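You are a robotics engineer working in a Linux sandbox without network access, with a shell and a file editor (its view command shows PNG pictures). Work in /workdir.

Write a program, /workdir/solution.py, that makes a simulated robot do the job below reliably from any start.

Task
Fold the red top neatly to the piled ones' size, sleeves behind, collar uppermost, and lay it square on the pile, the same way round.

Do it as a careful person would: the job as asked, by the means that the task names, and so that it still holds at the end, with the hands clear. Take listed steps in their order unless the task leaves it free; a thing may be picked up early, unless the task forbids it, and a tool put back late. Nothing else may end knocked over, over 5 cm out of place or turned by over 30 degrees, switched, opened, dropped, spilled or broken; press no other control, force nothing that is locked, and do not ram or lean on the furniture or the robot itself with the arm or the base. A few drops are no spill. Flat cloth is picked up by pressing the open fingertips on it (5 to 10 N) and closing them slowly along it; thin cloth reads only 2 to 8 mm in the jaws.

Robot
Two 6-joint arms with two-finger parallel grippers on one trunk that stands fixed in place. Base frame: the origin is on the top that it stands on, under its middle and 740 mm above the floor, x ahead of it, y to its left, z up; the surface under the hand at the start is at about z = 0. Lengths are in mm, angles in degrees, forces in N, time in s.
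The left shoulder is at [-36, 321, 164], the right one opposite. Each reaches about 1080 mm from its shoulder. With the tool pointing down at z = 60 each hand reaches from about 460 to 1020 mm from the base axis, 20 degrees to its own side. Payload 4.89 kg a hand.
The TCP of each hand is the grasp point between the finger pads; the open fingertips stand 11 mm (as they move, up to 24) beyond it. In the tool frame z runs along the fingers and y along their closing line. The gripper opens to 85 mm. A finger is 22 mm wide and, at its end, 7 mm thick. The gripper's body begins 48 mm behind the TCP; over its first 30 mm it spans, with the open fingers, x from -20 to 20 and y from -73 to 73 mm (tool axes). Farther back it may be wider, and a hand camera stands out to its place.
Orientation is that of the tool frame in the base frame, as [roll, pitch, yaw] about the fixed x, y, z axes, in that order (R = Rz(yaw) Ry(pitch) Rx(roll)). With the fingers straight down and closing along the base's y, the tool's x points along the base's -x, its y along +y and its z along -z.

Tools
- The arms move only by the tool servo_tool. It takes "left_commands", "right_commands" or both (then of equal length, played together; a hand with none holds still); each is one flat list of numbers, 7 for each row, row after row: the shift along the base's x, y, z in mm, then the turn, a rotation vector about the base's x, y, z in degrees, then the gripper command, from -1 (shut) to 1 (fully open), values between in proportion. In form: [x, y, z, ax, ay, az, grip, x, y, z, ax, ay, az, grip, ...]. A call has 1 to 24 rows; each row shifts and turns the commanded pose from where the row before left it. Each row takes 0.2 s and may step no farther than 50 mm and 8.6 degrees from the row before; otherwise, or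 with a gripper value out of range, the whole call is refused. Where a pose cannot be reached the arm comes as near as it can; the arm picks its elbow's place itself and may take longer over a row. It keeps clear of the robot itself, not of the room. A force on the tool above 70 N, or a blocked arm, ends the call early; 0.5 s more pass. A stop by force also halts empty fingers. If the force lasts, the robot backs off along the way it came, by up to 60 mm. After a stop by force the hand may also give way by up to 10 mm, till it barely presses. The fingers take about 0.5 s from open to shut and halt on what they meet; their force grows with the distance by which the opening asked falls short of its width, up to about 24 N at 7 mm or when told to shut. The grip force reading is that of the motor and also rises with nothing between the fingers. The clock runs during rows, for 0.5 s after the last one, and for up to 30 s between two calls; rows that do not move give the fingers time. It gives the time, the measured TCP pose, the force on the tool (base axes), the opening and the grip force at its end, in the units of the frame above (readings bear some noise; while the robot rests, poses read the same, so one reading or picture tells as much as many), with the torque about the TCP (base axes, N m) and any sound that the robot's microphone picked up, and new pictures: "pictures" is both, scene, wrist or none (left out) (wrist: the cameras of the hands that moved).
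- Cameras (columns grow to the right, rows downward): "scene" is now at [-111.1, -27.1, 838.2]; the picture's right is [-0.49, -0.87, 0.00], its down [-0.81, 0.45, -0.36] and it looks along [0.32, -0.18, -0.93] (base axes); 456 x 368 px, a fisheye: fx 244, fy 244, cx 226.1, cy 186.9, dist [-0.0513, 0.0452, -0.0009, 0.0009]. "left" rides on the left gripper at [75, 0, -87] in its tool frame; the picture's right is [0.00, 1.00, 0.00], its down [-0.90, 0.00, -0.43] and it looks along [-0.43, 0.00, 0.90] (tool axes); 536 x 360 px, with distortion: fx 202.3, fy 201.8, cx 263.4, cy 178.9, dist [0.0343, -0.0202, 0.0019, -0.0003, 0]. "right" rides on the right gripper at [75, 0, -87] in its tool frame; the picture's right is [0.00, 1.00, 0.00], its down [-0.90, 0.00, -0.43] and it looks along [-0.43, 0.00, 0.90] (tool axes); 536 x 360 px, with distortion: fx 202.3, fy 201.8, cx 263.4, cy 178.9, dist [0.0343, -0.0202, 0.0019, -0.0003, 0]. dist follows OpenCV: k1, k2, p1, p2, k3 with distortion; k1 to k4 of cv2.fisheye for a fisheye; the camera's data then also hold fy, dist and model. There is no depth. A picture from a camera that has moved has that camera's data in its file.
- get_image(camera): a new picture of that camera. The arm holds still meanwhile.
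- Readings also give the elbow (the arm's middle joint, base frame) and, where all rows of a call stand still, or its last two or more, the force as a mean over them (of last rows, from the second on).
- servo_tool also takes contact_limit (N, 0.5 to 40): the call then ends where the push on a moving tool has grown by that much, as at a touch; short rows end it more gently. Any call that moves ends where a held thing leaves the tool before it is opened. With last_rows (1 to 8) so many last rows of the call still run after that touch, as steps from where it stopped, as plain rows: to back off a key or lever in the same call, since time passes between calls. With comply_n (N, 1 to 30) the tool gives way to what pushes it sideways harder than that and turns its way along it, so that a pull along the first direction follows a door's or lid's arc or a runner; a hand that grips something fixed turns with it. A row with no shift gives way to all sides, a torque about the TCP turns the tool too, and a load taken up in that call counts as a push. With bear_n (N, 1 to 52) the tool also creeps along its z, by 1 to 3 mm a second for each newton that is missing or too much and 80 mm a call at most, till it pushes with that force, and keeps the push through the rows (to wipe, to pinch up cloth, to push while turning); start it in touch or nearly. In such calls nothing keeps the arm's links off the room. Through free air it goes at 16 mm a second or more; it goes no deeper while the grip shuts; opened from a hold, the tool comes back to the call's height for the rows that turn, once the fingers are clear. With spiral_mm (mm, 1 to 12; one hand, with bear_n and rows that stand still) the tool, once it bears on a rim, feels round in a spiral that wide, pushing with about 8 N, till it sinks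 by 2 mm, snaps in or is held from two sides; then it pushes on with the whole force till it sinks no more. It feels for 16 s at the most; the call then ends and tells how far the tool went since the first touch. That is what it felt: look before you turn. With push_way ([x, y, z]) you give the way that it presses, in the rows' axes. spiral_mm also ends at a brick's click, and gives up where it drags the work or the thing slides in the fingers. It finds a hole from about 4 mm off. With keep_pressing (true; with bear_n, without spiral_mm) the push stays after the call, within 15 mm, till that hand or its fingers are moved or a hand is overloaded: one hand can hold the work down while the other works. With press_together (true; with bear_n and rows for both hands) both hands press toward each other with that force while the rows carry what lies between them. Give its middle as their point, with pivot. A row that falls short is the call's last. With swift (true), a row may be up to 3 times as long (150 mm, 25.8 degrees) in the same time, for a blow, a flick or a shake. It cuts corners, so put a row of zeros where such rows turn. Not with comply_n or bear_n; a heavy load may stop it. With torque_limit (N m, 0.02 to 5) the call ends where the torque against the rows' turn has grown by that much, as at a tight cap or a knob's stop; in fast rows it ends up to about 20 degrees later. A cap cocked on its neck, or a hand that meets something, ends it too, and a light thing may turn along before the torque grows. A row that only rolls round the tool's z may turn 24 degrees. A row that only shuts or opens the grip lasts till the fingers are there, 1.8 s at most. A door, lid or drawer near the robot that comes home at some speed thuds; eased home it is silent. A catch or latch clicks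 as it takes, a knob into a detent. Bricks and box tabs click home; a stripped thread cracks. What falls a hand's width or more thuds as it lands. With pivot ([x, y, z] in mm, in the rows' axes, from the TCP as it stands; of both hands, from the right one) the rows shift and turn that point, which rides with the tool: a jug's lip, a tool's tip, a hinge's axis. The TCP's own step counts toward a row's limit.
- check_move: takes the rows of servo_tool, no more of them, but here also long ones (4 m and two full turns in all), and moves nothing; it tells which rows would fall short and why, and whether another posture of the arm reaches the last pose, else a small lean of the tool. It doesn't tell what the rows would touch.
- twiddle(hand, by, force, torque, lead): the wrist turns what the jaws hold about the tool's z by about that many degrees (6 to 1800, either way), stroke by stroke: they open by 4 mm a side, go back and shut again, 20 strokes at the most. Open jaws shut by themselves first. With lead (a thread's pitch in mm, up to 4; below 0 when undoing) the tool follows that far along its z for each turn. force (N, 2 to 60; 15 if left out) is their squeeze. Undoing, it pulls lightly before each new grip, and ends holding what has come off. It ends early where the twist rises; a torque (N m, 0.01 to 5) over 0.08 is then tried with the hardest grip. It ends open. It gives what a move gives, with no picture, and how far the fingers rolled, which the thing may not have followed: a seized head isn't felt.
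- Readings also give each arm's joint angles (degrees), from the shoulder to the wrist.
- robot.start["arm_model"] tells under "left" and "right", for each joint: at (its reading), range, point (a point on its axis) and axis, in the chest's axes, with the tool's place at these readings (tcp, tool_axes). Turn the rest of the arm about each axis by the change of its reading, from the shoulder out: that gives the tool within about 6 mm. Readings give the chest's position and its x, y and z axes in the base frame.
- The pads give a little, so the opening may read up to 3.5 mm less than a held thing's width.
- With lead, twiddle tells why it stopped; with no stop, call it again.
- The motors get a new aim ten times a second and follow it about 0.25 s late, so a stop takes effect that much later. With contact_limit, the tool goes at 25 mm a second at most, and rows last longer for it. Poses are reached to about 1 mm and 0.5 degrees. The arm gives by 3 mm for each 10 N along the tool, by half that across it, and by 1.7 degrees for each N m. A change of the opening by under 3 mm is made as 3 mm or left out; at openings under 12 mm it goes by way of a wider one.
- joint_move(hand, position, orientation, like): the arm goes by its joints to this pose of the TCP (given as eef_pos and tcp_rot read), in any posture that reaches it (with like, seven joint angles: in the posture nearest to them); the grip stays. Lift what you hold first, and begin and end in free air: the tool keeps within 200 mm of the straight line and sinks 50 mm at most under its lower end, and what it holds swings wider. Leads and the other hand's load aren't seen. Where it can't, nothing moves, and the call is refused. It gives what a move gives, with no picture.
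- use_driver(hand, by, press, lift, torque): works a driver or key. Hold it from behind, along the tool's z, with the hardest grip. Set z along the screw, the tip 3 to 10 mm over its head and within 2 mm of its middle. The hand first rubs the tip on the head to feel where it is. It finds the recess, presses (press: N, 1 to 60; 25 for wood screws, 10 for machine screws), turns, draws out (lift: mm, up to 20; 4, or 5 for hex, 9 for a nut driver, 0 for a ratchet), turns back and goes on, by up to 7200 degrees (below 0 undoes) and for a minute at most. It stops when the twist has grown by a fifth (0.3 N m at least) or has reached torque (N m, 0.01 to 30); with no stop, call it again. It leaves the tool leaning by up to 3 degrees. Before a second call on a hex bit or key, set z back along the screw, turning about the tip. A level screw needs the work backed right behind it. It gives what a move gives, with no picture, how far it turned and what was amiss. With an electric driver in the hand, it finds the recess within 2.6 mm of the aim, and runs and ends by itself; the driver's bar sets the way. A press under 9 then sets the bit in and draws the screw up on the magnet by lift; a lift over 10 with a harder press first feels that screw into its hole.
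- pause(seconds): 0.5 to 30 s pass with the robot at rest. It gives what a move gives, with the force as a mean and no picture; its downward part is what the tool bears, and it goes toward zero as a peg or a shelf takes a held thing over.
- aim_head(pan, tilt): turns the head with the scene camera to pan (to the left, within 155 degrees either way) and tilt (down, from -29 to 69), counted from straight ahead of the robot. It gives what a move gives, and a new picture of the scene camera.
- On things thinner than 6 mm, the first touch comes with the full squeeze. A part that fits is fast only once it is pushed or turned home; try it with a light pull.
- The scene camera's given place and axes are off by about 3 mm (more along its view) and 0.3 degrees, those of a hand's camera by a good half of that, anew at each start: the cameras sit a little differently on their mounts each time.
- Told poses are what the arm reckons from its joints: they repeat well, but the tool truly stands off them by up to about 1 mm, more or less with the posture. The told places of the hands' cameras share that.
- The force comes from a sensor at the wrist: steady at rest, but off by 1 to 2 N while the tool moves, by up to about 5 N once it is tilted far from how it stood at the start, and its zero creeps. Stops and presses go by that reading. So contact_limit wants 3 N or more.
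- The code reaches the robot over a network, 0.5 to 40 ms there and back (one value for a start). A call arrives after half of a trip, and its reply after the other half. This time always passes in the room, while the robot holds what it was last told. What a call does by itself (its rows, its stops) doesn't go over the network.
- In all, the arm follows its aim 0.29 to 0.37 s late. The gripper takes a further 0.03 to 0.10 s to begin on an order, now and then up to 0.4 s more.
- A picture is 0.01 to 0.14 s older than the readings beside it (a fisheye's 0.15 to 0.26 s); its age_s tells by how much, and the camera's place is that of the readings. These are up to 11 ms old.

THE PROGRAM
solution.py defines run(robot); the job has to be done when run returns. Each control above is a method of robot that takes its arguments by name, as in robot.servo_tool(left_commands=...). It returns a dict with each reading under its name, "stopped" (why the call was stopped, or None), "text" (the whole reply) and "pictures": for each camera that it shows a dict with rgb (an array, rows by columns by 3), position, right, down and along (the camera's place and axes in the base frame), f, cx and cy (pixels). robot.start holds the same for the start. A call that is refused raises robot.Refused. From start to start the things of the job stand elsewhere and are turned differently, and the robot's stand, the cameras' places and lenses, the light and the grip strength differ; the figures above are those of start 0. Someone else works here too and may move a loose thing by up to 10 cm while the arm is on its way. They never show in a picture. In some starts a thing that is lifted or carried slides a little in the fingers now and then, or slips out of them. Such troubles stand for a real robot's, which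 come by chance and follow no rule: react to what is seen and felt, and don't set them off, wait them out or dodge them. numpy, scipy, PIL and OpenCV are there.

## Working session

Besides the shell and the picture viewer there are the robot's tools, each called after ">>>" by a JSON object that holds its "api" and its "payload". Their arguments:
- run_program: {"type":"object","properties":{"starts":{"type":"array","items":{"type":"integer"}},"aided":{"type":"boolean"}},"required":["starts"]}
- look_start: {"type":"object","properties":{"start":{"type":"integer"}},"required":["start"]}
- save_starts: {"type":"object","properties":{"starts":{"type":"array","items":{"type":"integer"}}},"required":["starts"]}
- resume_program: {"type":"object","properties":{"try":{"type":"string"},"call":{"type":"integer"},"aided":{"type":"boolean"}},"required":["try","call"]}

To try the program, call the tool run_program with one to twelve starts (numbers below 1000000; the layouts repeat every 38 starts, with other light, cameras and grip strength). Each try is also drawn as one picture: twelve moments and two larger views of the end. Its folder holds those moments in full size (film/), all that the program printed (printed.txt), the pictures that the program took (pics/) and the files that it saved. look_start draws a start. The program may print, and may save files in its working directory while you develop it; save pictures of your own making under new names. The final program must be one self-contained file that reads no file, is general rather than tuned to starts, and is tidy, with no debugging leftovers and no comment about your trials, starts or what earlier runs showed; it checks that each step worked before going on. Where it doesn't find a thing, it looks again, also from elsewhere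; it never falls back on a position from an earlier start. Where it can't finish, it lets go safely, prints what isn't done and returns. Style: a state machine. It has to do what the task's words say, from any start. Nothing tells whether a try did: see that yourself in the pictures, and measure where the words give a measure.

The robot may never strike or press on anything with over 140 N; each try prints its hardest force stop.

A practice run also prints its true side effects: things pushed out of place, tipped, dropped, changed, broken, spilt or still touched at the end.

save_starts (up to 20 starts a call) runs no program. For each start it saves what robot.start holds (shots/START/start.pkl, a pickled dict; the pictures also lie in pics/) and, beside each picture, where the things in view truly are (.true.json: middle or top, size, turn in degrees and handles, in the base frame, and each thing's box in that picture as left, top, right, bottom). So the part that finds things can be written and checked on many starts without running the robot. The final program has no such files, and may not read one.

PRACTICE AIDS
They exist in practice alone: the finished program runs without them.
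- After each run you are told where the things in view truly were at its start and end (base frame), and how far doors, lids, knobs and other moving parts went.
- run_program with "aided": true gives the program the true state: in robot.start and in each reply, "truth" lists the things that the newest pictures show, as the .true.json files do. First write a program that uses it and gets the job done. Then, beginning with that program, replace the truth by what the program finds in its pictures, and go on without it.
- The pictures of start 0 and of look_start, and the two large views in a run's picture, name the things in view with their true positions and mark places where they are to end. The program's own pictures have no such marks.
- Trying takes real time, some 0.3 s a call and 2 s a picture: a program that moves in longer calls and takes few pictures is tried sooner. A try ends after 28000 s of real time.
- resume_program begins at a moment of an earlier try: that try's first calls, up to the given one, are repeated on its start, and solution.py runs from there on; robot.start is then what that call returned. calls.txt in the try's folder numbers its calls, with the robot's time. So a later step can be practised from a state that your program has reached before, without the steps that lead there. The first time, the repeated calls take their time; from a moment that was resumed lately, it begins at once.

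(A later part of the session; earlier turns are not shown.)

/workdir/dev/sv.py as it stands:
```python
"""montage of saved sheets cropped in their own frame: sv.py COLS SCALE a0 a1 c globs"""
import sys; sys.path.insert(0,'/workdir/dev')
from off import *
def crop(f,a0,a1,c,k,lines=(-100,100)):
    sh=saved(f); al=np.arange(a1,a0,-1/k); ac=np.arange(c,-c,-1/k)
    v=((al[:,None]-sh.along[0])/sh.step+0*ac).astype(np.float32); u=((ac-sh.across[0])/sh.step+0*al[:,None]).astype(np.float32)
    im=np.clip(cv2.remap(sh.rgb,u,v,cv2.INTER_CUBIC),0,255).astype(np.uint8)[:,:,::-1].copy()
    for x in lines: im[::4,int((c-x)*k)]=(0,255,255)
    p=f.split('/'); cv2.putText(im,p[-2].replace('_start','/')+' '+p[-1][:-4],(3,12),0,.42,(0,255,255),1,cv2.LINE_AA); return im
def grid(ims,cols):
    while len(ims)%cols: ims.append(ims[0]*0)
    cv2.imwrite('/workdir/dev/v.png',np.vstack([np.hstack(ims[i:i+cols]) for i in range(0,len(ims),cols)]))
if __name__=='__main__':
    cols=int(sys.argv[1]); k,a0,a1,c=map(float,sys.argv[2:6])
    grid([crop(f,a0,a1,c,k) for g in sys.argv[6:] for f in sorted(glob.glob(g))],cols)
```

View /workdir/dev/v.png

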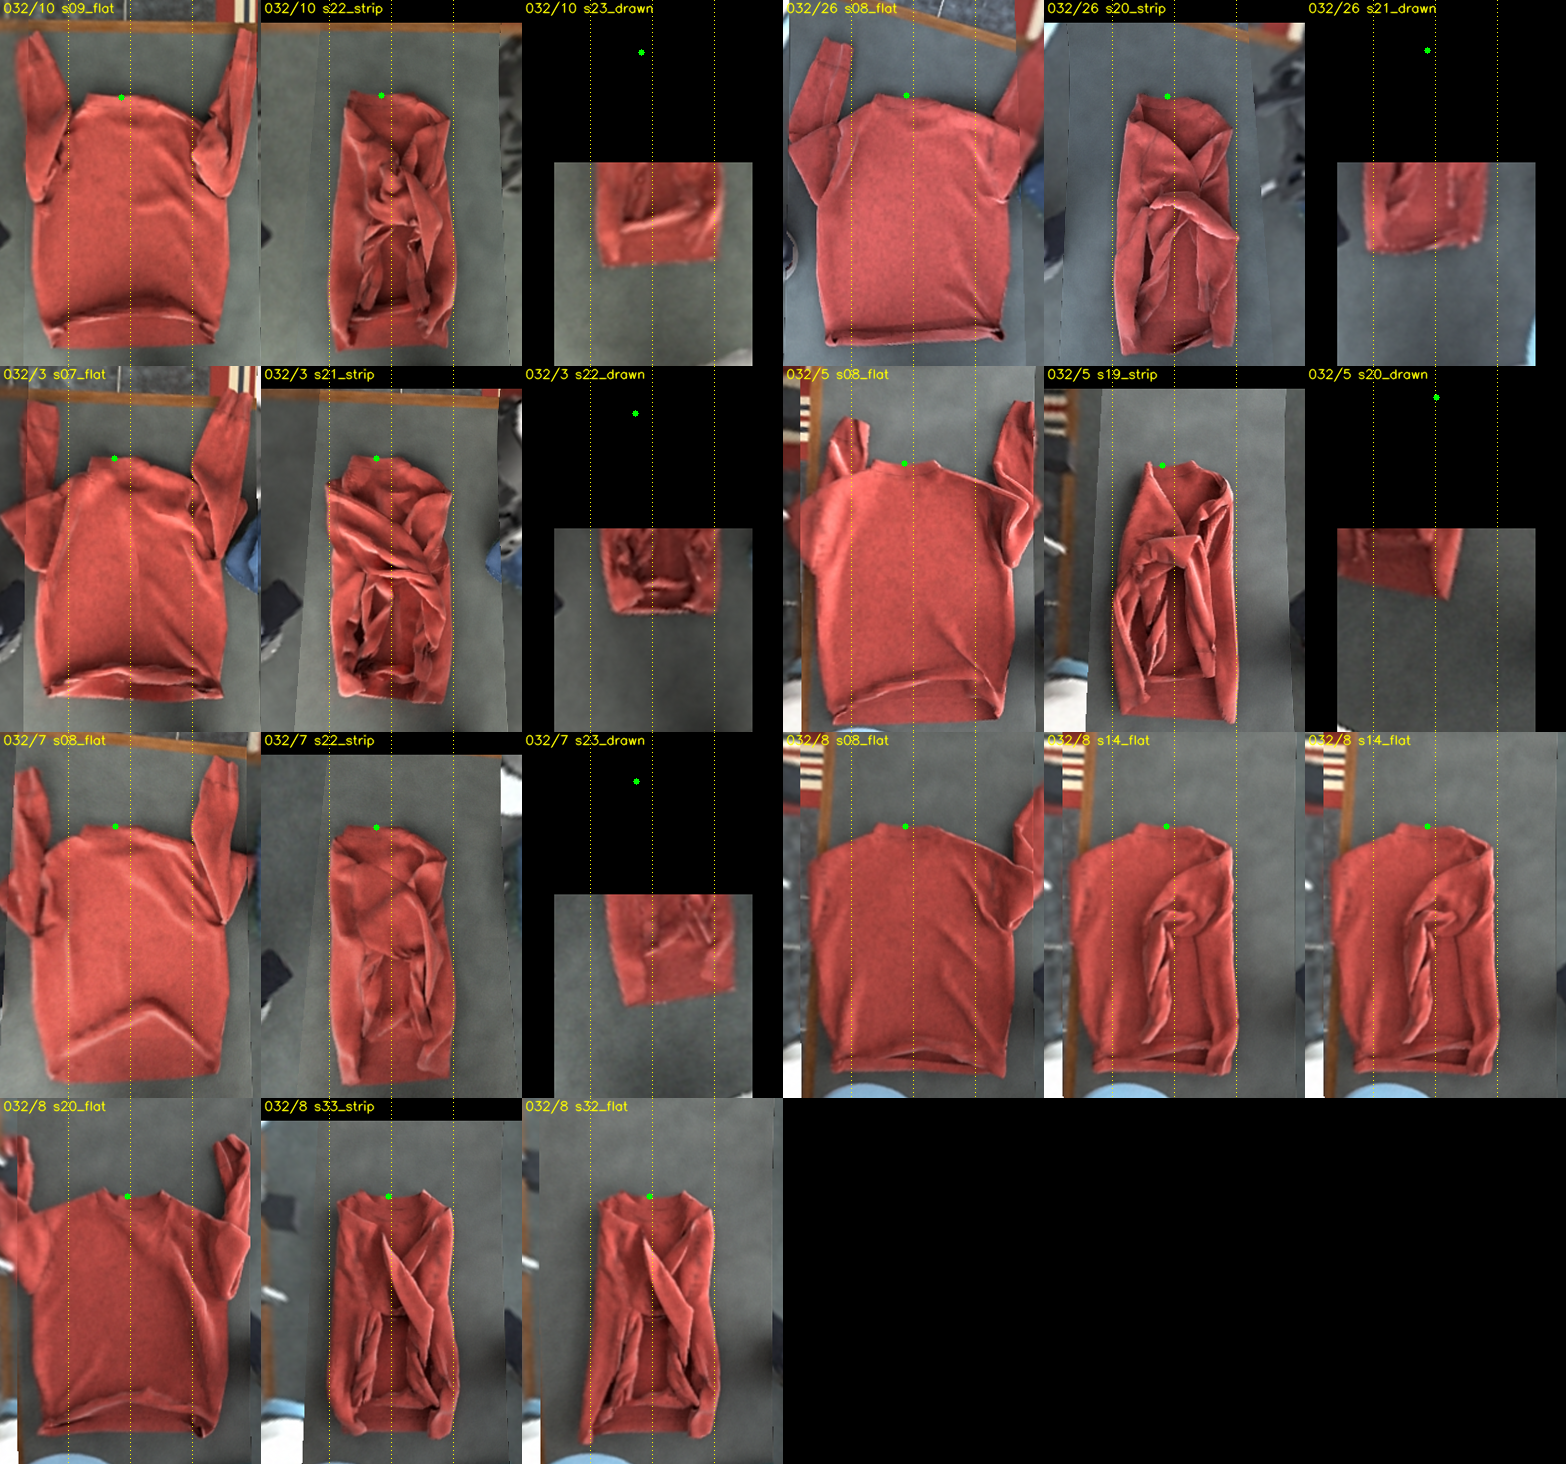

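```bash
cd /workdir && grep -h -A1 -E '^   seam' runs/032_start8/log.txt | grep -B1 front; grep -B1 -E '^FINAL|^   over' runs/032_start*/log.txt | grep seam | cut -c6-; python3 dev/sv.py 4 1.6 -110 30 120 'runs/032_start*/s*neck*.npz'
```

```text
   seam 2.3 -66.0 27 66 -63.9
front False TRUE -1.0
--
   seam 8.3 -40.0 -6 66 272.7
front False TRUE 1.0
032_start10/log.txt-   seam -5.0 -31.0 36 76 -259.3
032_start10/log.txt-   seam 12.9 -44.0 -15 66 -203.4
032_start26/log.txt-   seam -3.8 -36.0 33 88 -51.7
032_start26/log.txt-   seam -7.7 -60.0 -33 88 -14.6
032_start3/log.txt-   seam 10.9 -56.0 -30 66 -125.8
032_start3/log.txt-   seam 3.5 -45.0 12 66 -255.2
032_start5/log.txt-   seam 2.2 -37.0 -36 66 -149.0
032_start5/log.txt-   seam -6.3 -51.0 -36 66 -45.6
032_start7/log.txt-   seam -7.5 -26.0 -30 66 223.3
032_start7/log.txt-   seam -7.1 -48.0 -30 88 -68.9
```

View /workdir/dev/v.png

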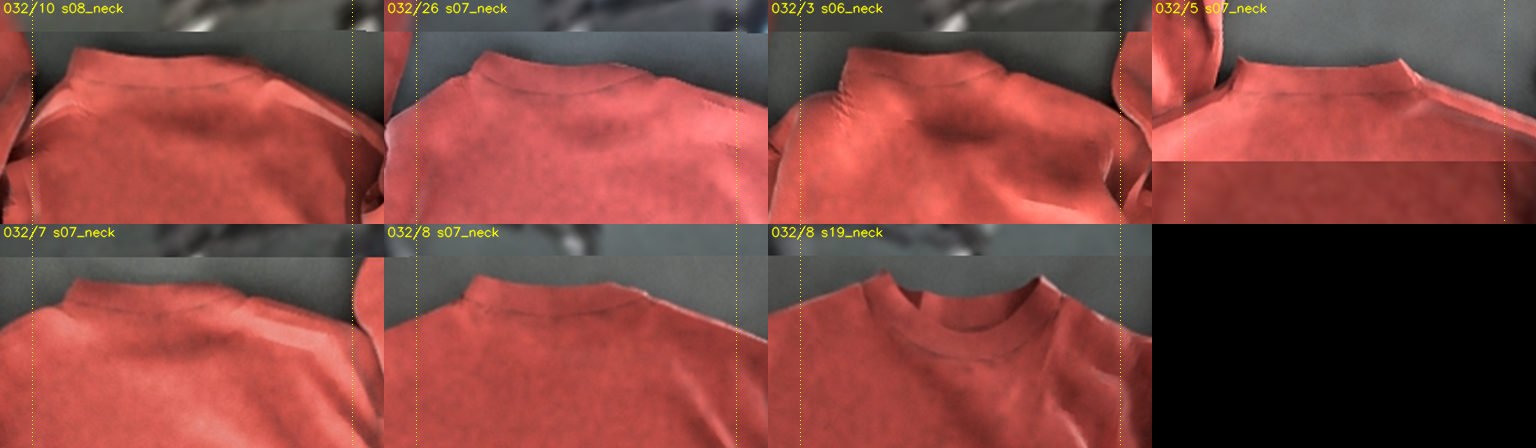

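```bash
cd /workdir; ls; ls src dev; wc -l src/*; cat src/a_base.py
```

```text
dev
pics
runs
shots
solution.py
src
start0
dev:
build.py
cal.py
col.py
e1.py
e2.py
e3.py
e4.py
e5.py
e6.py
e7.py
ed.py
exp.py
fit.py
fit2.py
fit3.py
fit4.py
fl.py
geo.py
kin.py
l.py
lg.py
lib0.py
m0.png
m12.png
m24.png
m36.png
mo.py
mock.py
mock_more.py
mockall.sh
mont.py
off.py
p1.py
pf.py
pl.py
rooms.py
src_013
src_015
src_027
src_028
src_029
src_mid
st.py
st2.py
stand.py
sum.py
sv.py
t1.py
t10.py
t2.py
t3.py
t4.py
t5.py
t6.py
t7.py
t7b.py
t8.py
t9.py
tops.png
tops.py
tv.py
v.png
v2.png
var

src:
a_base.py
b_arms.py
c_see.py
d_job.py
z_dev.py
  455 src/a_base.py
  281 src/b_arms.py
  329 src/c_see.py
  646 src/d_job.py
   99 src/z_dev.py
 1810 total
"""Fold the red top and lay it on the pile.

The top is shaken out by hanging it from its cuffs and then from its hem, and laid
face down. Its sides and sleeves are folded in, its upper half is folded over the
lower, and it is carried to the pile by the fold. Lengths are in mm and angles in
degrees, in the base frame.
"""
import contextlib
import functools
import itertools
from dataclasses import dataclass, field, replace

import cv2
import numpy as np
from scipy import ndimage
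from scipy.spatial.transform import Rotation

# The top, lying flat.
BODY_LENGTH, HEM_WIDTH, CHEST_WIDTH = 415.0, 283.0, 330.0

LEFT, RIGHT = 'left', 'right'
HANDS = (LEFT, RIGHT)
SIDE = {LEFT: 1, RIGHT: -1}
OTHER = {LEFT: RIGHT, RIGHT: LEFT}


class Setback(Exception):
    """A step did not work."""


class NoRoom(Setback):
    """A move was not begun because the arms have no room for it."""


class Miss(Setback):
    """A pinch caught no cloth."""


class Slip(Setback):
    """A hand lost the cloth."""


# ---------------------------------------------------------------- plane geometry

def toward(angle):
    return np.array([np.cos(np.radians(angle)), np.sin(np.radians(angle))])


def heading(vector):
    return float(np.degrees(np.arctan2(vector[1], vector[0])))


def wrap(angle, near=0.0, period=360.0):
    return (angle - near + period / 2) % period - period / 2 + near


def length(vector):
    return np.linalg.norm(vector, axis=-1)


def at(xy, z):
    return np.array([xy[0], xy[1], z], float)


@dataclass
class Frame:
    """Axes on the table: `along` the heading and `across` it, to the left."""
    origin: np.ndarray
    heading: float

    @property
    def axes(self):
        return np.array([toward(self.heading), toward(self.heading + 90)])

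    def place(self, along, across=0.0):
        return self.origin + np.stack(np.broadcast_arrays(along, across), -1) @ self.axes

    def local(self, xy):
        return (np.asarray(xy)[..., :2] - self.origin) @ self.axes.T

    def moved(self, along=0.0, across=0.0, turn=0.0):
        return Frame(self.place(along, across), self.heading + turn)


# ---------------------------------------------------------------- model of the robot

ARM_BASE = np.array([60.0, 420.0, 164.0])
SHOULDER_SWEEP, FREE_PAN = 218.0, 150.0
UPPER_ARM, FOREARM, WRIST_LINK, TOOL_LENGTH = 425.0, 392.0, 100.0, 242.0
RADIUS = dict(fingers=32, body=56, flange=52, camera=32, wrist=60, knuckle=60, forearm=55,
              elbow=75, upper=78, shoulder=88, base=92, pole=28, foot=45)
ARM_RADIUS = dict(RADIUS, fingers=29, body=53, camera=27, knuckle=63, upper=94, shoulder=100)  # arm to arm
TRUNK = dict(pole=((0, 0, 100), (-160, 0, 800)), foot=((-45, 0, 60), (45, 0, 60)))
HAND_PARTS = ('fingers', 'body', 'flange', 'camera', 'wrist', 'knuckle')
SELF_PAIRS = (list(itertools.product(HAND_PARTS, ('upper', 'shoulder', 'base')))
              + list(itertools.product(('fingers', 'body', 'camera'), ('forearm',)))
              + list(itertools.product(HAND_PARTS + ('forearm', 'elbow', 'upper'), ('pole',)))
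              + list(itertools.product(HAND_PARTS, ('foot',))))
ARM_PAIRS = (list(itertools.product(HAND_PARTS + ('forearm', 'elbow'), repeat=2))
             + list(itertools.product(HAND_PARTS + ('forearm',), ('upper', 'shoulder', 'base')))
             + list(itertools.product(('upper', 'shoulder'), HAND_PARTS + ('forearm',))))


def finger_reach(width):
    """How far the fingertips stand beyond the TCP at this opening."""
    return np.sqrt(57.5 ** 2 - (width / 2 - 5) ** 2) - 33.2


def tool_turn(yaw, leans):
    """Fingers down and closing across `yaw`, the wrist then tipped toward each lean."""
    leans = np.atleast_2d(leans)
    tip = Rotation.from_rotvec(np.c_[-leans[:, 1], leans[:, 0], 0 * leans[:, 0]], degrees=True)
    return tip.as_matrix() @ Rotation.from_euler('yz', [180, yaw], degrees=True).as_matrix()


def tcp_for(point, turns, width, standoff=0.0):
    """The TCP that puts the lowest corner of the fingertips at the height of `point`."""
    tcp = point - turns[..., 2] * (finger_reach(width) + standoff)
    tcp[..., 2] += 11 * abs(turns[..., 2, 0]) + (width / 2 + 3) * abs(turns[..., 2, 1])
    return tcp


def dot(a, b):
    return a[0] * b[0] + a[1] * b[1] + a[2] * b[2]


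def link_distance(one, two):
    u, v, w = one[1] - one[0], two[1] - two[0], one[0] - two[0]
    uu, uv, vv, uw, vw = dot(u, u), dot(u, v), dot(v, v), dot(u, w), dot(v, w)
    s = np.clip((uv * vw - vv * uw) / np.maximum(uu * vv - uv * uv, 1), 0, 1)
    t = np.clip((uv * s + vw) / vv, 0, 1)
    s = np.clip((uv * t - uw) / uu, 0, 1)
    gap = w + s * u - t * v
    return np.sqrt(dot(gap, gap))


def posture(hand, tcps, turns):
    """Joint angles, room left in the joints (mm) and link segments for many tool poses."""
    mirror = np.array([[1], [SIDE[hand]], [1]], np.float32)
    tcp, x, z = (v.T.astype(np.float32) * mirror for v in (tcps, turns[:, :, 0], turns[:, :, 2]))
    base, up = ARM_BASE.astype(np.float32)[:, None], np.float32([[0], [0], [1]])
    wrist = tcp - TOOL_LENGTH * z
    radius = np.hypot(*(wrist - base)[:2])
    pan = -np.arctan2(wrist[1] - base[1], wrist[0] - base[0]) - np.arcsin(134 / np.maximum(radius, 134))
    ahead = np.array([np.cos(pan), -np.sin(pan), 0 * pan])
    outward = np.array([np.sin(pan), np.cos(pan), 0 * pan])
    link = np.cross(z, outward, axis=0)
    sine = np.sqrt(dot(link, link))
    link = link / (sine + 1e-6)
    knuckle = wrist - WRIST_LINK * link
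    far, high = dot(knuckle - base, ahead), knuckle[2] - base[2]
    span = np.hypot(far, high)
    bend = np.arccos(np.clip((span ** 2 - UPPER_ARM ** 2 - FOREARM ** 2) / (2 * UPPER_ARM * FOREARM), -1, 1))
    lift = np.arctan2(far, high) - np.arctan2(FOREARM * np.sin(bend), UPPER_ARM + FOREARM * np.cos(bend))
    elbow = base + UPPER_ARM * (np.sin(lift) * ahead + np.cos(lift) * up)
    joints = np.degrees([pan, lift, bend, np.arctan2(link[2], dot(link, ahead)) + lift + bend,
                         np.arctan2(sine, dot(z, outward)),
                         np.arctan2(dot(np.cross(link, x, axis=0), z), -dot(link, x))])
    joints[3] = wrap(joints[3], 103)
    room = np.min([radius - 160, UPPER_ARM + FOREARM - 5 - span, 3 * (160 - joints[2]),
                   3 * (joints[1] + 90), 3 * (165 - abs(joints[3] - 103)),
                   3 * (78 - abs(joints[4] - 90)), 3 * (174 - abs(joints[5]))], 0)
    camera, shoulder, hub = tcp + 75 * x, base - 138 * outward, base + 0 * tcp
    links = dict(fingers=(tcp + 15 * z, tcp - 50 * z), body=(tcp - 60 * z, tcp - 130 * z),
                 flange=(tcp - 170 * z, wrist), camera=(camera - 87 * z, camera - 95 * z),
                 wrist=(wrist, knuckle), knuckle=(knuckle, knuckle + 127 * outward),
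                 forearm=(knuckle + 127 * outward, elbow - 7 * outward),
                 elbow=(elbow - 138 * outward, elbow - 7 * outward),
                 upper=(shoulder, elbow - 138 * outward), shoulder=(hub, shoulder),
                 base=(hub, hub * (1 - up)))
    return joints, room, {name: np.array(ends) * mirror for name, ends in links.items()}


def clearance(one, two, pairs, radius=RADIUS, enough=40.0):
    """The least gap between the given pairs of links; gaps wider than `enough` are not told apart."""
    boxes = [{name: (ends.min((0, 2)), ends.max((0, 2))) for name, ends in links.items()} for links in (one, two)]
    gap = np.full(one['wrist'].shape[-1], enough)
    for a, b in pairs:
        apart = np.maximum(boxes[0][a][0] - boxes[1][b][1], boxes[1][b][0] - boxes[0][a][1])
        if length(np.maximum(apart, 0)) < radius[a] + radius[b] + enough:
            gap = np.minimum(gap, link_distance(one[a], two[b]) - radius[a] - radius[b])
    return gap


# ---------------------------------------------------------------- the room

@dataclass
class Edge:
    """An edge of the table; `normal` points off it."""
    normal: np.ndarray
    offset: float
    walled: bool = False

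    def inside(self, xy):
        return self.offset - np.asarray(xy) @ self.normal


@dataclass
class Pile:
    """The top of the pile; the frame's heading runs from the fold to the collar."""
    frame: Frame
    length: float
    width: float
    height: float

    def distance(self, xy):
        beyond = abs(self.frame.local(xy)) - [self.length / 2, self.width / 2]
        return length(np.maximum(beyond, 0)) + np.minimum(beyond.max(-1), 0)


@dataclass
class Room:
    edges: list = field(default_factory=list)
    pile: Pile = None
    pan_limit: dict = field(default_factory=lambda: dict.fromkeys(HANDS, FREE_PAN))

    def on_table(self, xy):
        return np.min([edge.inside(xy) for edge in self.edges], 0)

    def off_robot(self, xy):
        xy = np.asarray(xy)
        foot = np.hypot(xy[..., 0] - np.clip(xy[..., 0], -45, 45), xy[..., 1]) - RADIUS['foot']
        return np.minimum(foot, np.hypot(xy[..., 0] - ARM_BASE[0], abs(xy[..., 1]) - ARM_BASE[1]) - 85)

    def free(self, xy):
        """Distance from a place on the table to whatever bounds the work space."""
        return np.min([self.on_table(xy), self.off_robot(xy), self.pile.distance(xy), 400 - abs(xy[..., 1])], 0)

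    def gap(self, hand, joints, links, fingertips=()):
        gaps = [4 * (self.pan_limit[hand] - joints[0])]
        if self.pile is not None:
            gaps += [2 * np.maximum(self.pile.distance(tip) - 14, tip[:, 2] - self.pile.height + 5) for tip in fingertips]
        for name, radius in (('body', 28), ('flange', 48), ('camera', 26), ('wrist', 58), ('knuckle', 58)):
            for end in links[name]:
                gap = end[2] - radius
                if self.pile is not None:
                    beside = np.maximum(self.pile.distance(end[:2].T), 0)
                    gap = np.minimum(gap, np.hypot(beside, np.maximum(end[2] - self.pile.height, 0)) - radius)
                gaps.append(gap)
        for edge in self.edges:
            if edge.walled:
                gaps += [edge.inside(links[name][1][:2].T) + 25 - RADIUS[name]
                         for name in HAND_PARTS + ('elbow', 'upper')]
        return np.min(gaps, 0)


# ---------------------------------------------------------------- motion planning

LEVEL, FREE, ANY = 'level', 'free', 'any'
LEAN_GRID = np.array([(7.5 * i + 3.75 * (j % 2), 6.5 * j) for i in range(-12, 13) for j in range(-13, 14)])
LEAN_GRID = LEAN_GRID[length(LEAN_GRID) < 84]


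@dataclass
class Way:
    """A waypoint of the fingertips. The planner picks the wrist's lean: with the closing
    line LEVEL, moderately FREE, or ANY, and near the `liked` one; a vector fixes it. With a
    standoff the fingers point at the place from that far away. No rows: a point passed on the way.
    In a pinch the hand moves by `slide` as it shuts."""
    point: np.ndarray
    yaw: float
    lean: object = FREE
    width: float = 0.0
    speed: float = 48.0
    rows: int = 1
    standoff: float = 0.0
    liked: object = None
    slide: object = (0.0, 0.0)

    def pose(self):
        turn = tool_turn(self.yaw, self.lean)[0]
        return tcp_for(self.point, turn, self.width, self.standoff), turn

    def raised(self, height, **changes):
        return replace(self, point=self.point + [0, 0, height], **changes)

    def leans(self):
        if not isinstance(self.lean, str):
            return np.atleast_2d(self.lean).astype(float)
        if self.lean == LEVEL:
            return np.arange(-60, 66, 5)[:, None] * toward(self.yaw)
        return LEAN_GRID if self.lean == ANY else LEAN_GRID[length(LEAN_GRID) < 62]


def refine(tracks, spacing=90.0, turn=30.0):
    """Add waypoints, in step for both hands, so that none lies far from the one before."""
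    fine = {hand: [ways[0]] for hand, ways in tracks.items()}
    for i in range(1, len(next(iter(tracks.values())))):
        legs = {hand: ways[i - 1:i + 1] for hand, ways in tracks.items()}
        parts = int(np.ceil(max(max(length(b.point - a.point) / spacing, abs(b.yaw - a.yaw) / turn, 1)
                                for a, b in legs.values())))
        for hand, (a, b) in legs.items():
            lean = ANY if any(isinstance(w.lean, str) and w.lean == ANY for w in (a, b)) else FREE
            fine[hand] += [Way(a.point + (b.point - a.point) * f, a.yaw + (b.yaw - a.yaw) * f, lean,
                               b.width, b.speed, 0)
                           for f in np.arange(1, parts) / parts] + [b]
    return fine


def tightness(gap):
    return (np.maximum(22 - gap, 0) / 8) ** 2 + 30 * np.maximum(4 - gap, 0) ** 0.5


class Track:
    """All the leans that one hand may take along its waypoints, and what each costs."""

    def __init__(self, room, hand, ways):
        self.hand, self.ways = hand, ways
        leans = [way.leans() for way in ways]
        turns = [tool_turn(way.yaw, lean) for way, lean in zip(ways, leans)]
        tcps = np.concatenate([tcp_for(way.point, turn, way.width, way.standoff)
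                               for way, turn in zip(ways, turns)])
        stage = np.repeat(np.arange(len(ways)), [len(lean) for lean in leans])
        strain = np.concatenate([length(lean) / 40 if way.liked is None else length(lean - way.liked) / 14
                                 for way, lean in zip(ways, leans)])
        leans, turns = np.concatenate(leans), np.concatenate(turns)
        joints, slack, links = posture(hand, tcps, turns)
        trunk = {name: np.float32(ends)[:, :, None] for name, ends in TRUNK.items()}
        widths = np.array([way.width for way in ways], float)[stage, None]
        fingertips = [tcps + finger_reach(widths) * turns[..., 2] + sign * (widths / 2 + 4) * turns[..., 1]
                      for sign in (1, -1)]
        room_gap = room.gap(hand, joints, links, fingertips)
        gap = np.min([slack, room_gap, clearance(links, {**links, **trunk}, SELF_PAIRS)], 0)
        best = np.array([gap[stage == i].max() for i in range(len(ways))])
        keep = gap >= np.minimum(best[stage] - 20, 0)
        self.stage, self.leans, self.gap, self.joints = stage[keep], leans[keep], gap[keep], joints.T[keep]
        self.links, self.room_gap = {name: ends[..., keep] for name, ends in links.items()}, room_gap[keep]
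        self.cost = strain[keep] ** 2 + 2 * turns[keep, 2, 1] ** 2 + tightness(self.gap)
        self.groups = [np.flatnonzero(self.stage == i) for i in range(len(ways))]

    def steps(self):
        return [self.step_cost(a, b) for a, b in zip(self.groups, self.groups[1:])]

    def step_cost(self, a, b):
        tip = ((self.leans[a, None] - self.leans[b]) ** 2).sum(-1)
        jump = abs(self.joints[a, None, 3::2] - self.joints[b, 3::2]).max(-1)
        return tip / 200 + np.maximum(jump - 60, 0) ** 2 / 20

    def solve(self, rival=None):
        """The cheapest choice of leans, given the other arm's links at each waypoint."""
        cost, gap = self.cost, self.gap
        if rival is not None:
            stage = np.minimum(self.stage, rival['wrist'].shape[-1] - 1)
            apart = clearance(self.links, {name: ends[..., stage] for name, ends in rival.items()}, ARM_PAIRS, ARM_RADIUS)
            cost, gap = cost + tightness(apart), np.minimum(gap, apart)
        total, back = cost[self.groups[0]], []
        for step, group in zip(self.steps, self.groups[1:]):
            through = total[:, None] + step
            back.append(through.argmin(0))
            total = through.min(0) + cost[group]
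        choice = [total.argmin()]
        for pointers in reversed(back):
            choice.append(pointers[choice[-1]])
        picks = np.array([group[i] for group, i in zip(self.groups, reversed(choice))])
        wraps = len(picks) > 1 and abs(np.diff(self.joints[picks], axis=0)).max() > 120
        ahead = picks if isinstance(self.ways[0].lean, str) or len(picks) == 1 else picks[1:]
        return Plan({self.hand: [replace(way, lean=self.leans[i]) for way, i in zip(self.ways, picks)]},
                    total.min(), -99.0 if wraps else gap[ahead].min(), self.room_gap[ahead].min(),
                    {name: ends[..., picks] for name, ends in self.links.items()})


@dataclass
class Plan:
    """Waypoints with their leans chosen; the least gap to anything, and to the room alone."""
    ways: dict
    cost: float
    gap: float
    room_gap: float
    links: dict = None

    @property
    def sound(self):
        return self.gap > -4

    def part(self, first, last):
        return replace(self, ways={hand: ways[first:last] for hand, ways in self.ways.items()})

    def to_first_stop(self):
        ways = next(iter(self.ways.values()))
        return self.part(0, 2 + [way.rows > 0 for way in ways[1:]].index(True))


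def plan_together(left, right):
    """Let two tracks give way to each other in turn."""
    best = None
    for first, second in ((left, right), (right, left)):
        two = second.solve(first.solve().links)
        one = first.solve(two.links)
        two = second.solve(one.links)
        plan = Plan({**one.ways, **two.ways}, one.cost + two.cost, min(one.gap, two.gap),
                    min(one.room_gap, two.room_gap))
        if best is None or plan.cost < best.cost:
            best = plan
        if best.gap > 10:
            break
    return best


def flipped(ways, turn):
    return [replace(way, yaw=way.yaw + turn) for way in ways]


def plan_tracks(room, tracks, rival=None, flips=(0,)):
    """Plan the tracks of one or both hands; `flips` are the turns of the grip to try."""
    options = {hand: [Track(room, hand, flipped(ways, turn)) for turn in flips] for hand, ways in tracks.items()}
    if len(options) == 1:
        return min((track.solve(rival) for track in next(iter(options.values()))), key=lambda plan: plan.cost)
    alone = {track: track.solve().cost for hand in HANDS for track in options[hand]}
    best = None
    for pair in sorted(itertools.product(options[LEFT], options[RIGHT]), key=lambda p: alone[p[0]] + alone[p[1]]):
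        if best is None or alone[pair[0]] + alone[pair[1]] < 0.8 * best.cost:
            plan = plan_together(*pair)
            best = plan if best is None or plan.cost < best.cost else best
    return best


class Places:
    """Chooses where on the table a step is done."""

    GRID = np.mgrid[40:860:20, -440:480:20].reshape(2, -1).T.astype(float)

    def __init__(self, room):
        self.room = room
        cells = np.mgrid[0:881:40, -480:481:40]
        leans = np.array([size * toward(way) for size in (15, 35, 55) for way in range(0, 360, 45)])
        self.effort = {}
        for hand in HANDS:
            track = Track(room, hand, [Way(at(xy, 0), -90 * SIDE[hand], leans) for xy in cells.reshape(2, -1).T])
            self.effort[hand] = np.reshape([track.cost[group].min() for group in track.groups], cells.shape[1:])

    def reach(self, hand, xy):
        """Roughly how hard it is for a hand to work at places on the table."""
        return ndimage.map_coordinates(np.minimum(self.effort[hand], 200), ((xy + [0, 480]) / 40).T, order=1, cval=200)

    def choose(self, needs, headings, poses, bias=None, tries=5):
        """The best frame and its cost. `needs` lists (along, across, room wanted, weight);
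        `poses(frame)` lists the key poses of the hands there."""
        needs, found = np.array(needs, float), []
        for angle in headings:
            origin = Frame(np.zeros(2), angle)
            free = self.room.free(self.GRID[:, None] + origin.place(needs[:, 0], needs[:, 1]))
            cramp = (needs[:, 3] * (np.maximum(needs[:, 2] - free, 0) / 10) ** 2).max(1)
            cramp = cramp + (0 if bias is None else bias(self.GRID, angle))
            rough = cramp + sum(self.reach(hand, self.GRID + way.point[:2]) / (1 + way.point[2] / 100)
                                for pose in poses(origin) for hand, way in pose.items())
            for _ in range(2):
                i = rough.argmin()
                found.append((rough[i], cramp[i], Frame(self.GRID[i], angle)))
                rough = np.where(length(self.GRID - self.GRID[i]) < 35, np.inf, rough)
        rated = [(cramp + sum(plan_tracks(self.room, {hand: [way] for hand, way in pose.items()}, flips=(0, 180)).cost
                              for pose in poses(frame)), frame)
                 for _, cramp, frame in sorted(found, key=lambda option: option[0])[:tries]]
        cost, frame = min(rated, key=lambda option: option[0])
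        return frame, cost
```

```bash
cd /workdir; cat src/b_arms.py
```

```text
# ---------------------------------------------------------------- moving the hands

OPEN, FAST = 85.0, 120.0
TRAVEL_HEIGHT, HOVER = 115.0, 26.0
HOLDS = 0.6  # a wider opening of shut fingers means that they hold cloth


def way_of(tcp, turn, width):
    """The waypoint that stands for a tool pose."""
    back = -turn[:, 2]
    lean = np.degrees(np.arccos(np.clip(back[2], -1, 1))) * toward(heading(back))
    upright = tool_turn(0, lean)[0].T @ turn
    return Way(tcp - tcp_for(np.zeros(3), turn, width), -heading(upright[:, 0]), lean, width)


def blend(ways, times, time):
    """The tool pose and opening at a moment of a planned path."""
    point, yaw, lean, width = (np.array([np.interp(time, times, column) for column in np.atleast_2d(values.T)])
                               for values in (np.array([getattr(way, name) for way in ways], float)
                                              for name in ('point', 'yaw', 'lean', 'width')))
    return (*Way(point, yaw[0], lean, width[0]).pose(), width[0])


def step_between(one, two):
    return np.r_[two[0] - one[0], Rotation.from_matrix(two[1] @ one[1].T).as_rotvec(degrees=True)]


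def rows_needed(step, speed):
    return max(length(step[:3]) / speed, length(step[3:]) / (8.4 * max(1, speed / 48)))


def sample(paths):
    """Rows of servo_tool along the planned paths of one or both hands."""
    lead = next(iter(paths.values()))
    poses = {hand: [way.pose() for way in ways] for hand, ways in paths.items()}
    times = np.cumsum([0] + [max(rows_needed(step_between(*p[i - 1:i + 1]), lead[i].speed) + 1e-6
                                 for p in poses.values()) for i in range(1, len(lead))])
    stops = [0] + [i for i in range(1, len(lead)) if lead[i].rows or i == len(lead) - 1]
    rows = {hand: [] for hand in paths}
    for start, end in zip(stops, stops[1:]):
        for count in itertools.count(max(lead[end].rows, int(np.ceil(times[end] - times[start] - 0.15)), 1)):
            part = {}
            for hand, ways in paths.items():
                marks = [blend(ways, times, t) for t in np.linspace(times[start], times[end], count + 1)]
                part[hand] = [np.r_[step_between(a, b), b[2] / 42.5 - 1] for a, b in zip(marks, marks[1:])]
            if all(rows_needed(row[:6], 146) <= 1 for new in part.values() for row in new):
                break
        for hand in paths:
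            rows[hand] += part[hand]
    return rows


class Arms:
    """Plans and plays moves, and keeps the commanded poses and the newest readings."""

    def __init__(self, robot, room):
        self.robot, self.room = robot, room
        self.reading, self.pictures = robot.start, {}
        self.here, self.holding = {}, set()
        for hand in HANDS:
            self.settle(hand, min(self.opening(hand), OPEN))

    def opening(self, hand):
        return self.reading[hand + '_width']

    def force(self, hand):
        return np.array(self.reading[hand + '_wrist_force'], float)

    def measured(self, hand):
        return (np.array(self.reading[hand + '_eef_pos'], float),
                Rotation.from_euler('xyz', self.reading[hand + '_tcp_rot'], degrees=True).as_matrix())

    def settle(self, hand, width):
        """Go on from where the hand really is."""
        way = way_of(*self.measured(hand), width)
        self.here[hand] = replace(way, yaw=wrap(way.yaw, self.here.get(hand, way).yaw))

    def links(self, hand):
        tcp, turn = self.here[hand].pose()
        return posture(hand, tcp[None], turn[None])[2]

    def plan_on(self, tracks):
        """Plan from where the hands are."""
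        idle = [self.links(hand) for hand in HANDS if hand not in tracks]
        return plan_tracks(self.room, refine({hand: [self.here[hand], *ways] for hand, ways in tracks.items()}), *idle)

    def play(self, paths, pictures=None):
        """Move through waypoints with fixed leans. Tells why the move was stopped, if it was."""
        self.holding -= {hand for hand, ways in paths.items() if ways[-1].width}
        rows = sample({hand: [self.here[hand], *ways] for hand, ways in paths.items()})
        count = len(next(iter(rows.values())))
        for first in range(0, count, 24):
            call = {hand + '_commands': np.ravel(part[first:first + 24]).tolist() for hand, part in rows.items()}
            if any(rows_needed(row[:6], 48) > 1.01 for part in rows.values() for row in part[first:first + 24]):
                call['swift'] = True
            if pictures and first + 24 >= count:
                call['pictures'] = pictures
            try:
                self.reading = self.robot.servo_tool(**call)
            except self.robot.Refused as refusal:
                for hand in paths:
                    self.settle(hand, self.here[hand].width)
                return str(refusal)
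            self.pictures = self.reading.get('pictures') or {}
            if self.reading['stopped']:
                break
        stopped = self.reading['stopped']
        for hand, ways in paths.items():
            self.here[hand] = replace(ways[-1], rows=1, liked=None, slide=(0, 0))
            astray = length(self.measured(hand)[0] - ways[-1].pose()[0])
            if self.reading['stopped'] or astray > 15:
                note('ASTRAY', hand, round(astray), ways[-1].point, ways[-1].lean)  #D
                self.settle(hand, ways[-1].width)
                stopped = stopped or 'the arm fell short'
        if any(self.opening(hand) < HOLDS for hand in self.holding):
            self.holding = {hand for hand in self.holding if self.opening(hand) >= HOLDS}
            raise Slip('the cloth slipped out of the fingers')
        return stopped

    def run(self, paths, pictures=None):
        stopped = self.play(paths, pictures)
        if stopped:
            raise Setback(f'a move was stopped: {stopped}')

    def follow(self, plan, pictures=None):
        explain(self, plan)  #D
        if plan.gap < -14:
            raise NoRoom('there is no room for a move')
        self.run({hand: ways[1:] for hand, ways in plan.ways.items()}, pictures)

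    def carry(self, tracks, pictures=None):
        self.follow(self.plan_on(tracks), pictures)

    def routes(self, hand, goal, detour):
        """Ways to a goal through free air: up, across and down, turning either way round."""
        start = self.here[hand]
        rise, arrive = (way.raised(max(TRAVEL_HEIGHT - way.point[2], 0), lean=ANY, width=goal.width,
                                   speed=FAST, rows=0, liked=None) for way in (start, goal))
        arrive = arrive if arrive.point[2] > goal.point[2] else replace(arrive, lean=goal.lean)
        near = wrap(goal.yaw, start.yaw)
        for yaw in (near, near - np.copysign(360, near - start.yaw)):
            middle = (rise.point + arrive.point) / 2 if detour is None else detour * [1, SIDE[hand], 1]
            yield [replace(rise, width=start.width),
                   Way(middle, (start.yaw + yaw) / 2, ANY, goal.width, FAST, 0),
                   replace(arrive, yaw=yaw), replace(goal, yaw=yaw, speed=FAST if goal.point[2] > 80 else 50, rows=1)]

    def route(self, goals):
        best = None
        for detour in (None, np.array([480.0, 260.0, 330.0])):
            tracks = {}
            for hand, goal in goals.items():
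                options = []
                for ways in self.routes(hand, goal, detour):
                    plan = plan_tracks(self.room, refine({hand: [self.here[hand], *ways]}))
                    options.append((plan.cost, ways))
                    if plan.gap > 0:
                        break
                tracks[hand] = min(options, key=lambda option: option[0])[1]
            plan = self.plan_on(tracks)
            best = plan if best is None or plan.cost < best.cost else best
            if best.sound:
                break
        return best

    def travel_alone(self, hand, goal, pictures=None):
        """The robot keeps clear of itself, so a tight route is worth a try if it spares the room."""
        plan = self.route({hand: goal})
        explain(self, plan)  #D
        if plan.room_gap < -14 or plan.gap < -60 or self.play({hand: plan.ways[hand][1:]}, pictures):
            raise NoRoom(f'the {hand} hand finds no way')

    def travel(self, goals, pictures=None):
        """Bring empty hands to their goals, one after the other if they would meet."""
        order = list(goals)
        if len(goals) > 1:
            plan = self.route(goals)
            if plan.gap > 4 and not self.play({hand: ways[1:] for hand, ways in plan.ways.items()}, pictures):
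                return
            order.sort(key=lambda hand: self.route({hand: goals[hand]}).cost)
            with contextlib.suppress(NoRoom):
                self.travel_alone(order[0], goals[order[0]])
                del order[0]
        for hand in reversed(order):
            self.travel_alone(hand, goals[hand], pictures)

    def rest(self, hand):
        return Way(np.array([450.0, 470.0 * SIDE[hand], 330.0]), 0.0, (0.0, 0.0), self.here[hand].width)

    def resting_links(self, hand):
        tcp, turn = self.rest(hand).pose()
        return posture(hand, tcp[None], turn[None])[2]

    def park(self, hands=HANDS, pictures=None):
        goals = {hand: self.rest(hand) for hand in hands if length(self.here[hand].point - self.rest(hand).point) > 10}
        if goals:
            self.travel(goals, pictures)
        else:
            self.pictures = {}

    def retreat(self, hand):
        """Bring an empty hand to rest; by its joints if it is boxed in."""
        try:
            self.park([hand])
        except NoRoom:
            tcp, turn = self.rest(hand).pose()
            with contextlib.suppress(self.robot.Refused):
                self.reading, self.pictures = self.robot.joint_move(
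                    hand=hand, position=tcp.tolist(),
                    orientation=Rotation.from_matrix(turn).as_euler('xyz', degrees=True).tolist(),
                    like=np.insert(posture(hand, tcp[None], turn[None])[0][:, 0], 2, 0).tolist()), {}
            self.settle(hand, self.here[hand].width)

    def view(self, hand, point, distance, yaw, flips=(0, 180)):
        """A pose from which the hand's camera has a point in the middle of its free view."""
        goal = Way(point, yaw, FREE, OPEN, standoff=distance - 100)
        way = plan_tracks(self.room, {hand: [goal]}, self.links(OTHER[hand]), flips).ways[hand][0]
        return way_of(*way.pose(), OPEN)

    def pinch(self, approaches):
        """Come down on the cloth with open fingertips and shut them; an approach is a planned pose above a grip and the grip."""
        grips = {hand: grip for hand, (_, grip) in approaches.items()}
        idle = {hand: self.rest(hand) for hand in HANDS if hand not in grips and hand not in self.holding}
        self.travel({**idle, **{hand: above for hand, (above, _) in approaches.items()}})
        sliding = any(np.any(way.slide) for way in grips.values())
        stages = ((0, 1), (0, 1), (0.5, 1), (1, 0.5), (1, 0)) if sliding else ((0, 1), (0, 1), (0, 1), (0, 0))
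        paths = {}
        for hand, way in grips.items():
            self.here[hand] = replace(self.here[hand], yaw=way.yaw)
            paths[hand] = [Way(way.point + moved * at(way.slide, 0), way.yaw, way.lean, share * way.width)
                           for moved, share in stages]
        self.run(paths)
        if min(self.opening(hand) for hand in grips) < HOLDS:
            self.release(grips)
            raise Miss('a pinch caught no cloth')
        self.holding |= set(grips)

    def pinch_for(self, options, flips=(0, 180)):
        """Pinch at the start of the best of several sets of tracks, given with an extra cost; gives its plan."""
        rated = []
        for tracks, extra in options:
            idle = [self.links(hand) if hand in self.holding else self.resting_links(hand)
                    for hand in HANDS if hand not in tracks]
            tracks = {hand: [ways[0].raised(TRAVEL_HEIGHT, lean=FREE), ways[0].raised(HOVER), *ways]
                      for hand, ways in tracks.items()}
            plan = plan_tracks(self.room, refine(tracks), *idle, flips=flips)
            rated.append((plan.cost + extra, plan))
            if plan.gap > 4 and not idle:
                break
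        note('   plans', [('+'.join(p.ways), round(c), round(p.gap)) for c, p in rated])  #D
        for _, plan in sorted((option for option in rated if option[1].gap > -14), key=lambda option: option[0])[:3]:
            with contextlib.suppress(NoRoom):
                self.pinch(plan.part(1, 3).ways)
                return plan.part(2, None)
        explain(self, min(rated, key=lambda option: option[0])[1])  #D
        raise NoRoom('the cloth lies out of reach')

    def pinch_any(self, options, flips=(0, 180, 25, -25)):
        """Pinch at the best of (hand, grip, extra cost); tells which hand did."""
        hand, = self.pinch_for((({hand: [grip]}, extra) for hand, grip, extra in options), flips).ways
        return hand

    def release(self, hands, width=30.0, steps=((0, 30), (0, 80)), way=(0, 0)):
        """Open a little and draw the fingers out by steps of so far along `way` and so far up."""
        tracks = {}
        for hand in hands:
            opened = replace(self.here[hand], width=width, speed=48, liked=np.array(self.here[hand].lean))
            tracks[hand] = [opened.raised(0.5), opened.raised(0.5)] + [
                replace(opened, point=opened.point + at(far * np.array(way), high), lean=ANY, rows=0, speed=25 + high / 2)
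                for far, high in steps]
            tracks[hand][-1].liked = None
        self.run({hand: ways[1:] for hand, ways in self.plan_on(tracks).ways.items()})

    def look(self, camera):
        if camera not in self.pictures:
            self.pictures = {**self.pictures, **self.robot.get_image(camera=camera)['pictures']}
        return self.pictures[camera]

    def aim_head(self, pan, tilt):
        self.pictures = self.robot.aim_head(pan=pan, tilt=tilt)['pictures']
```

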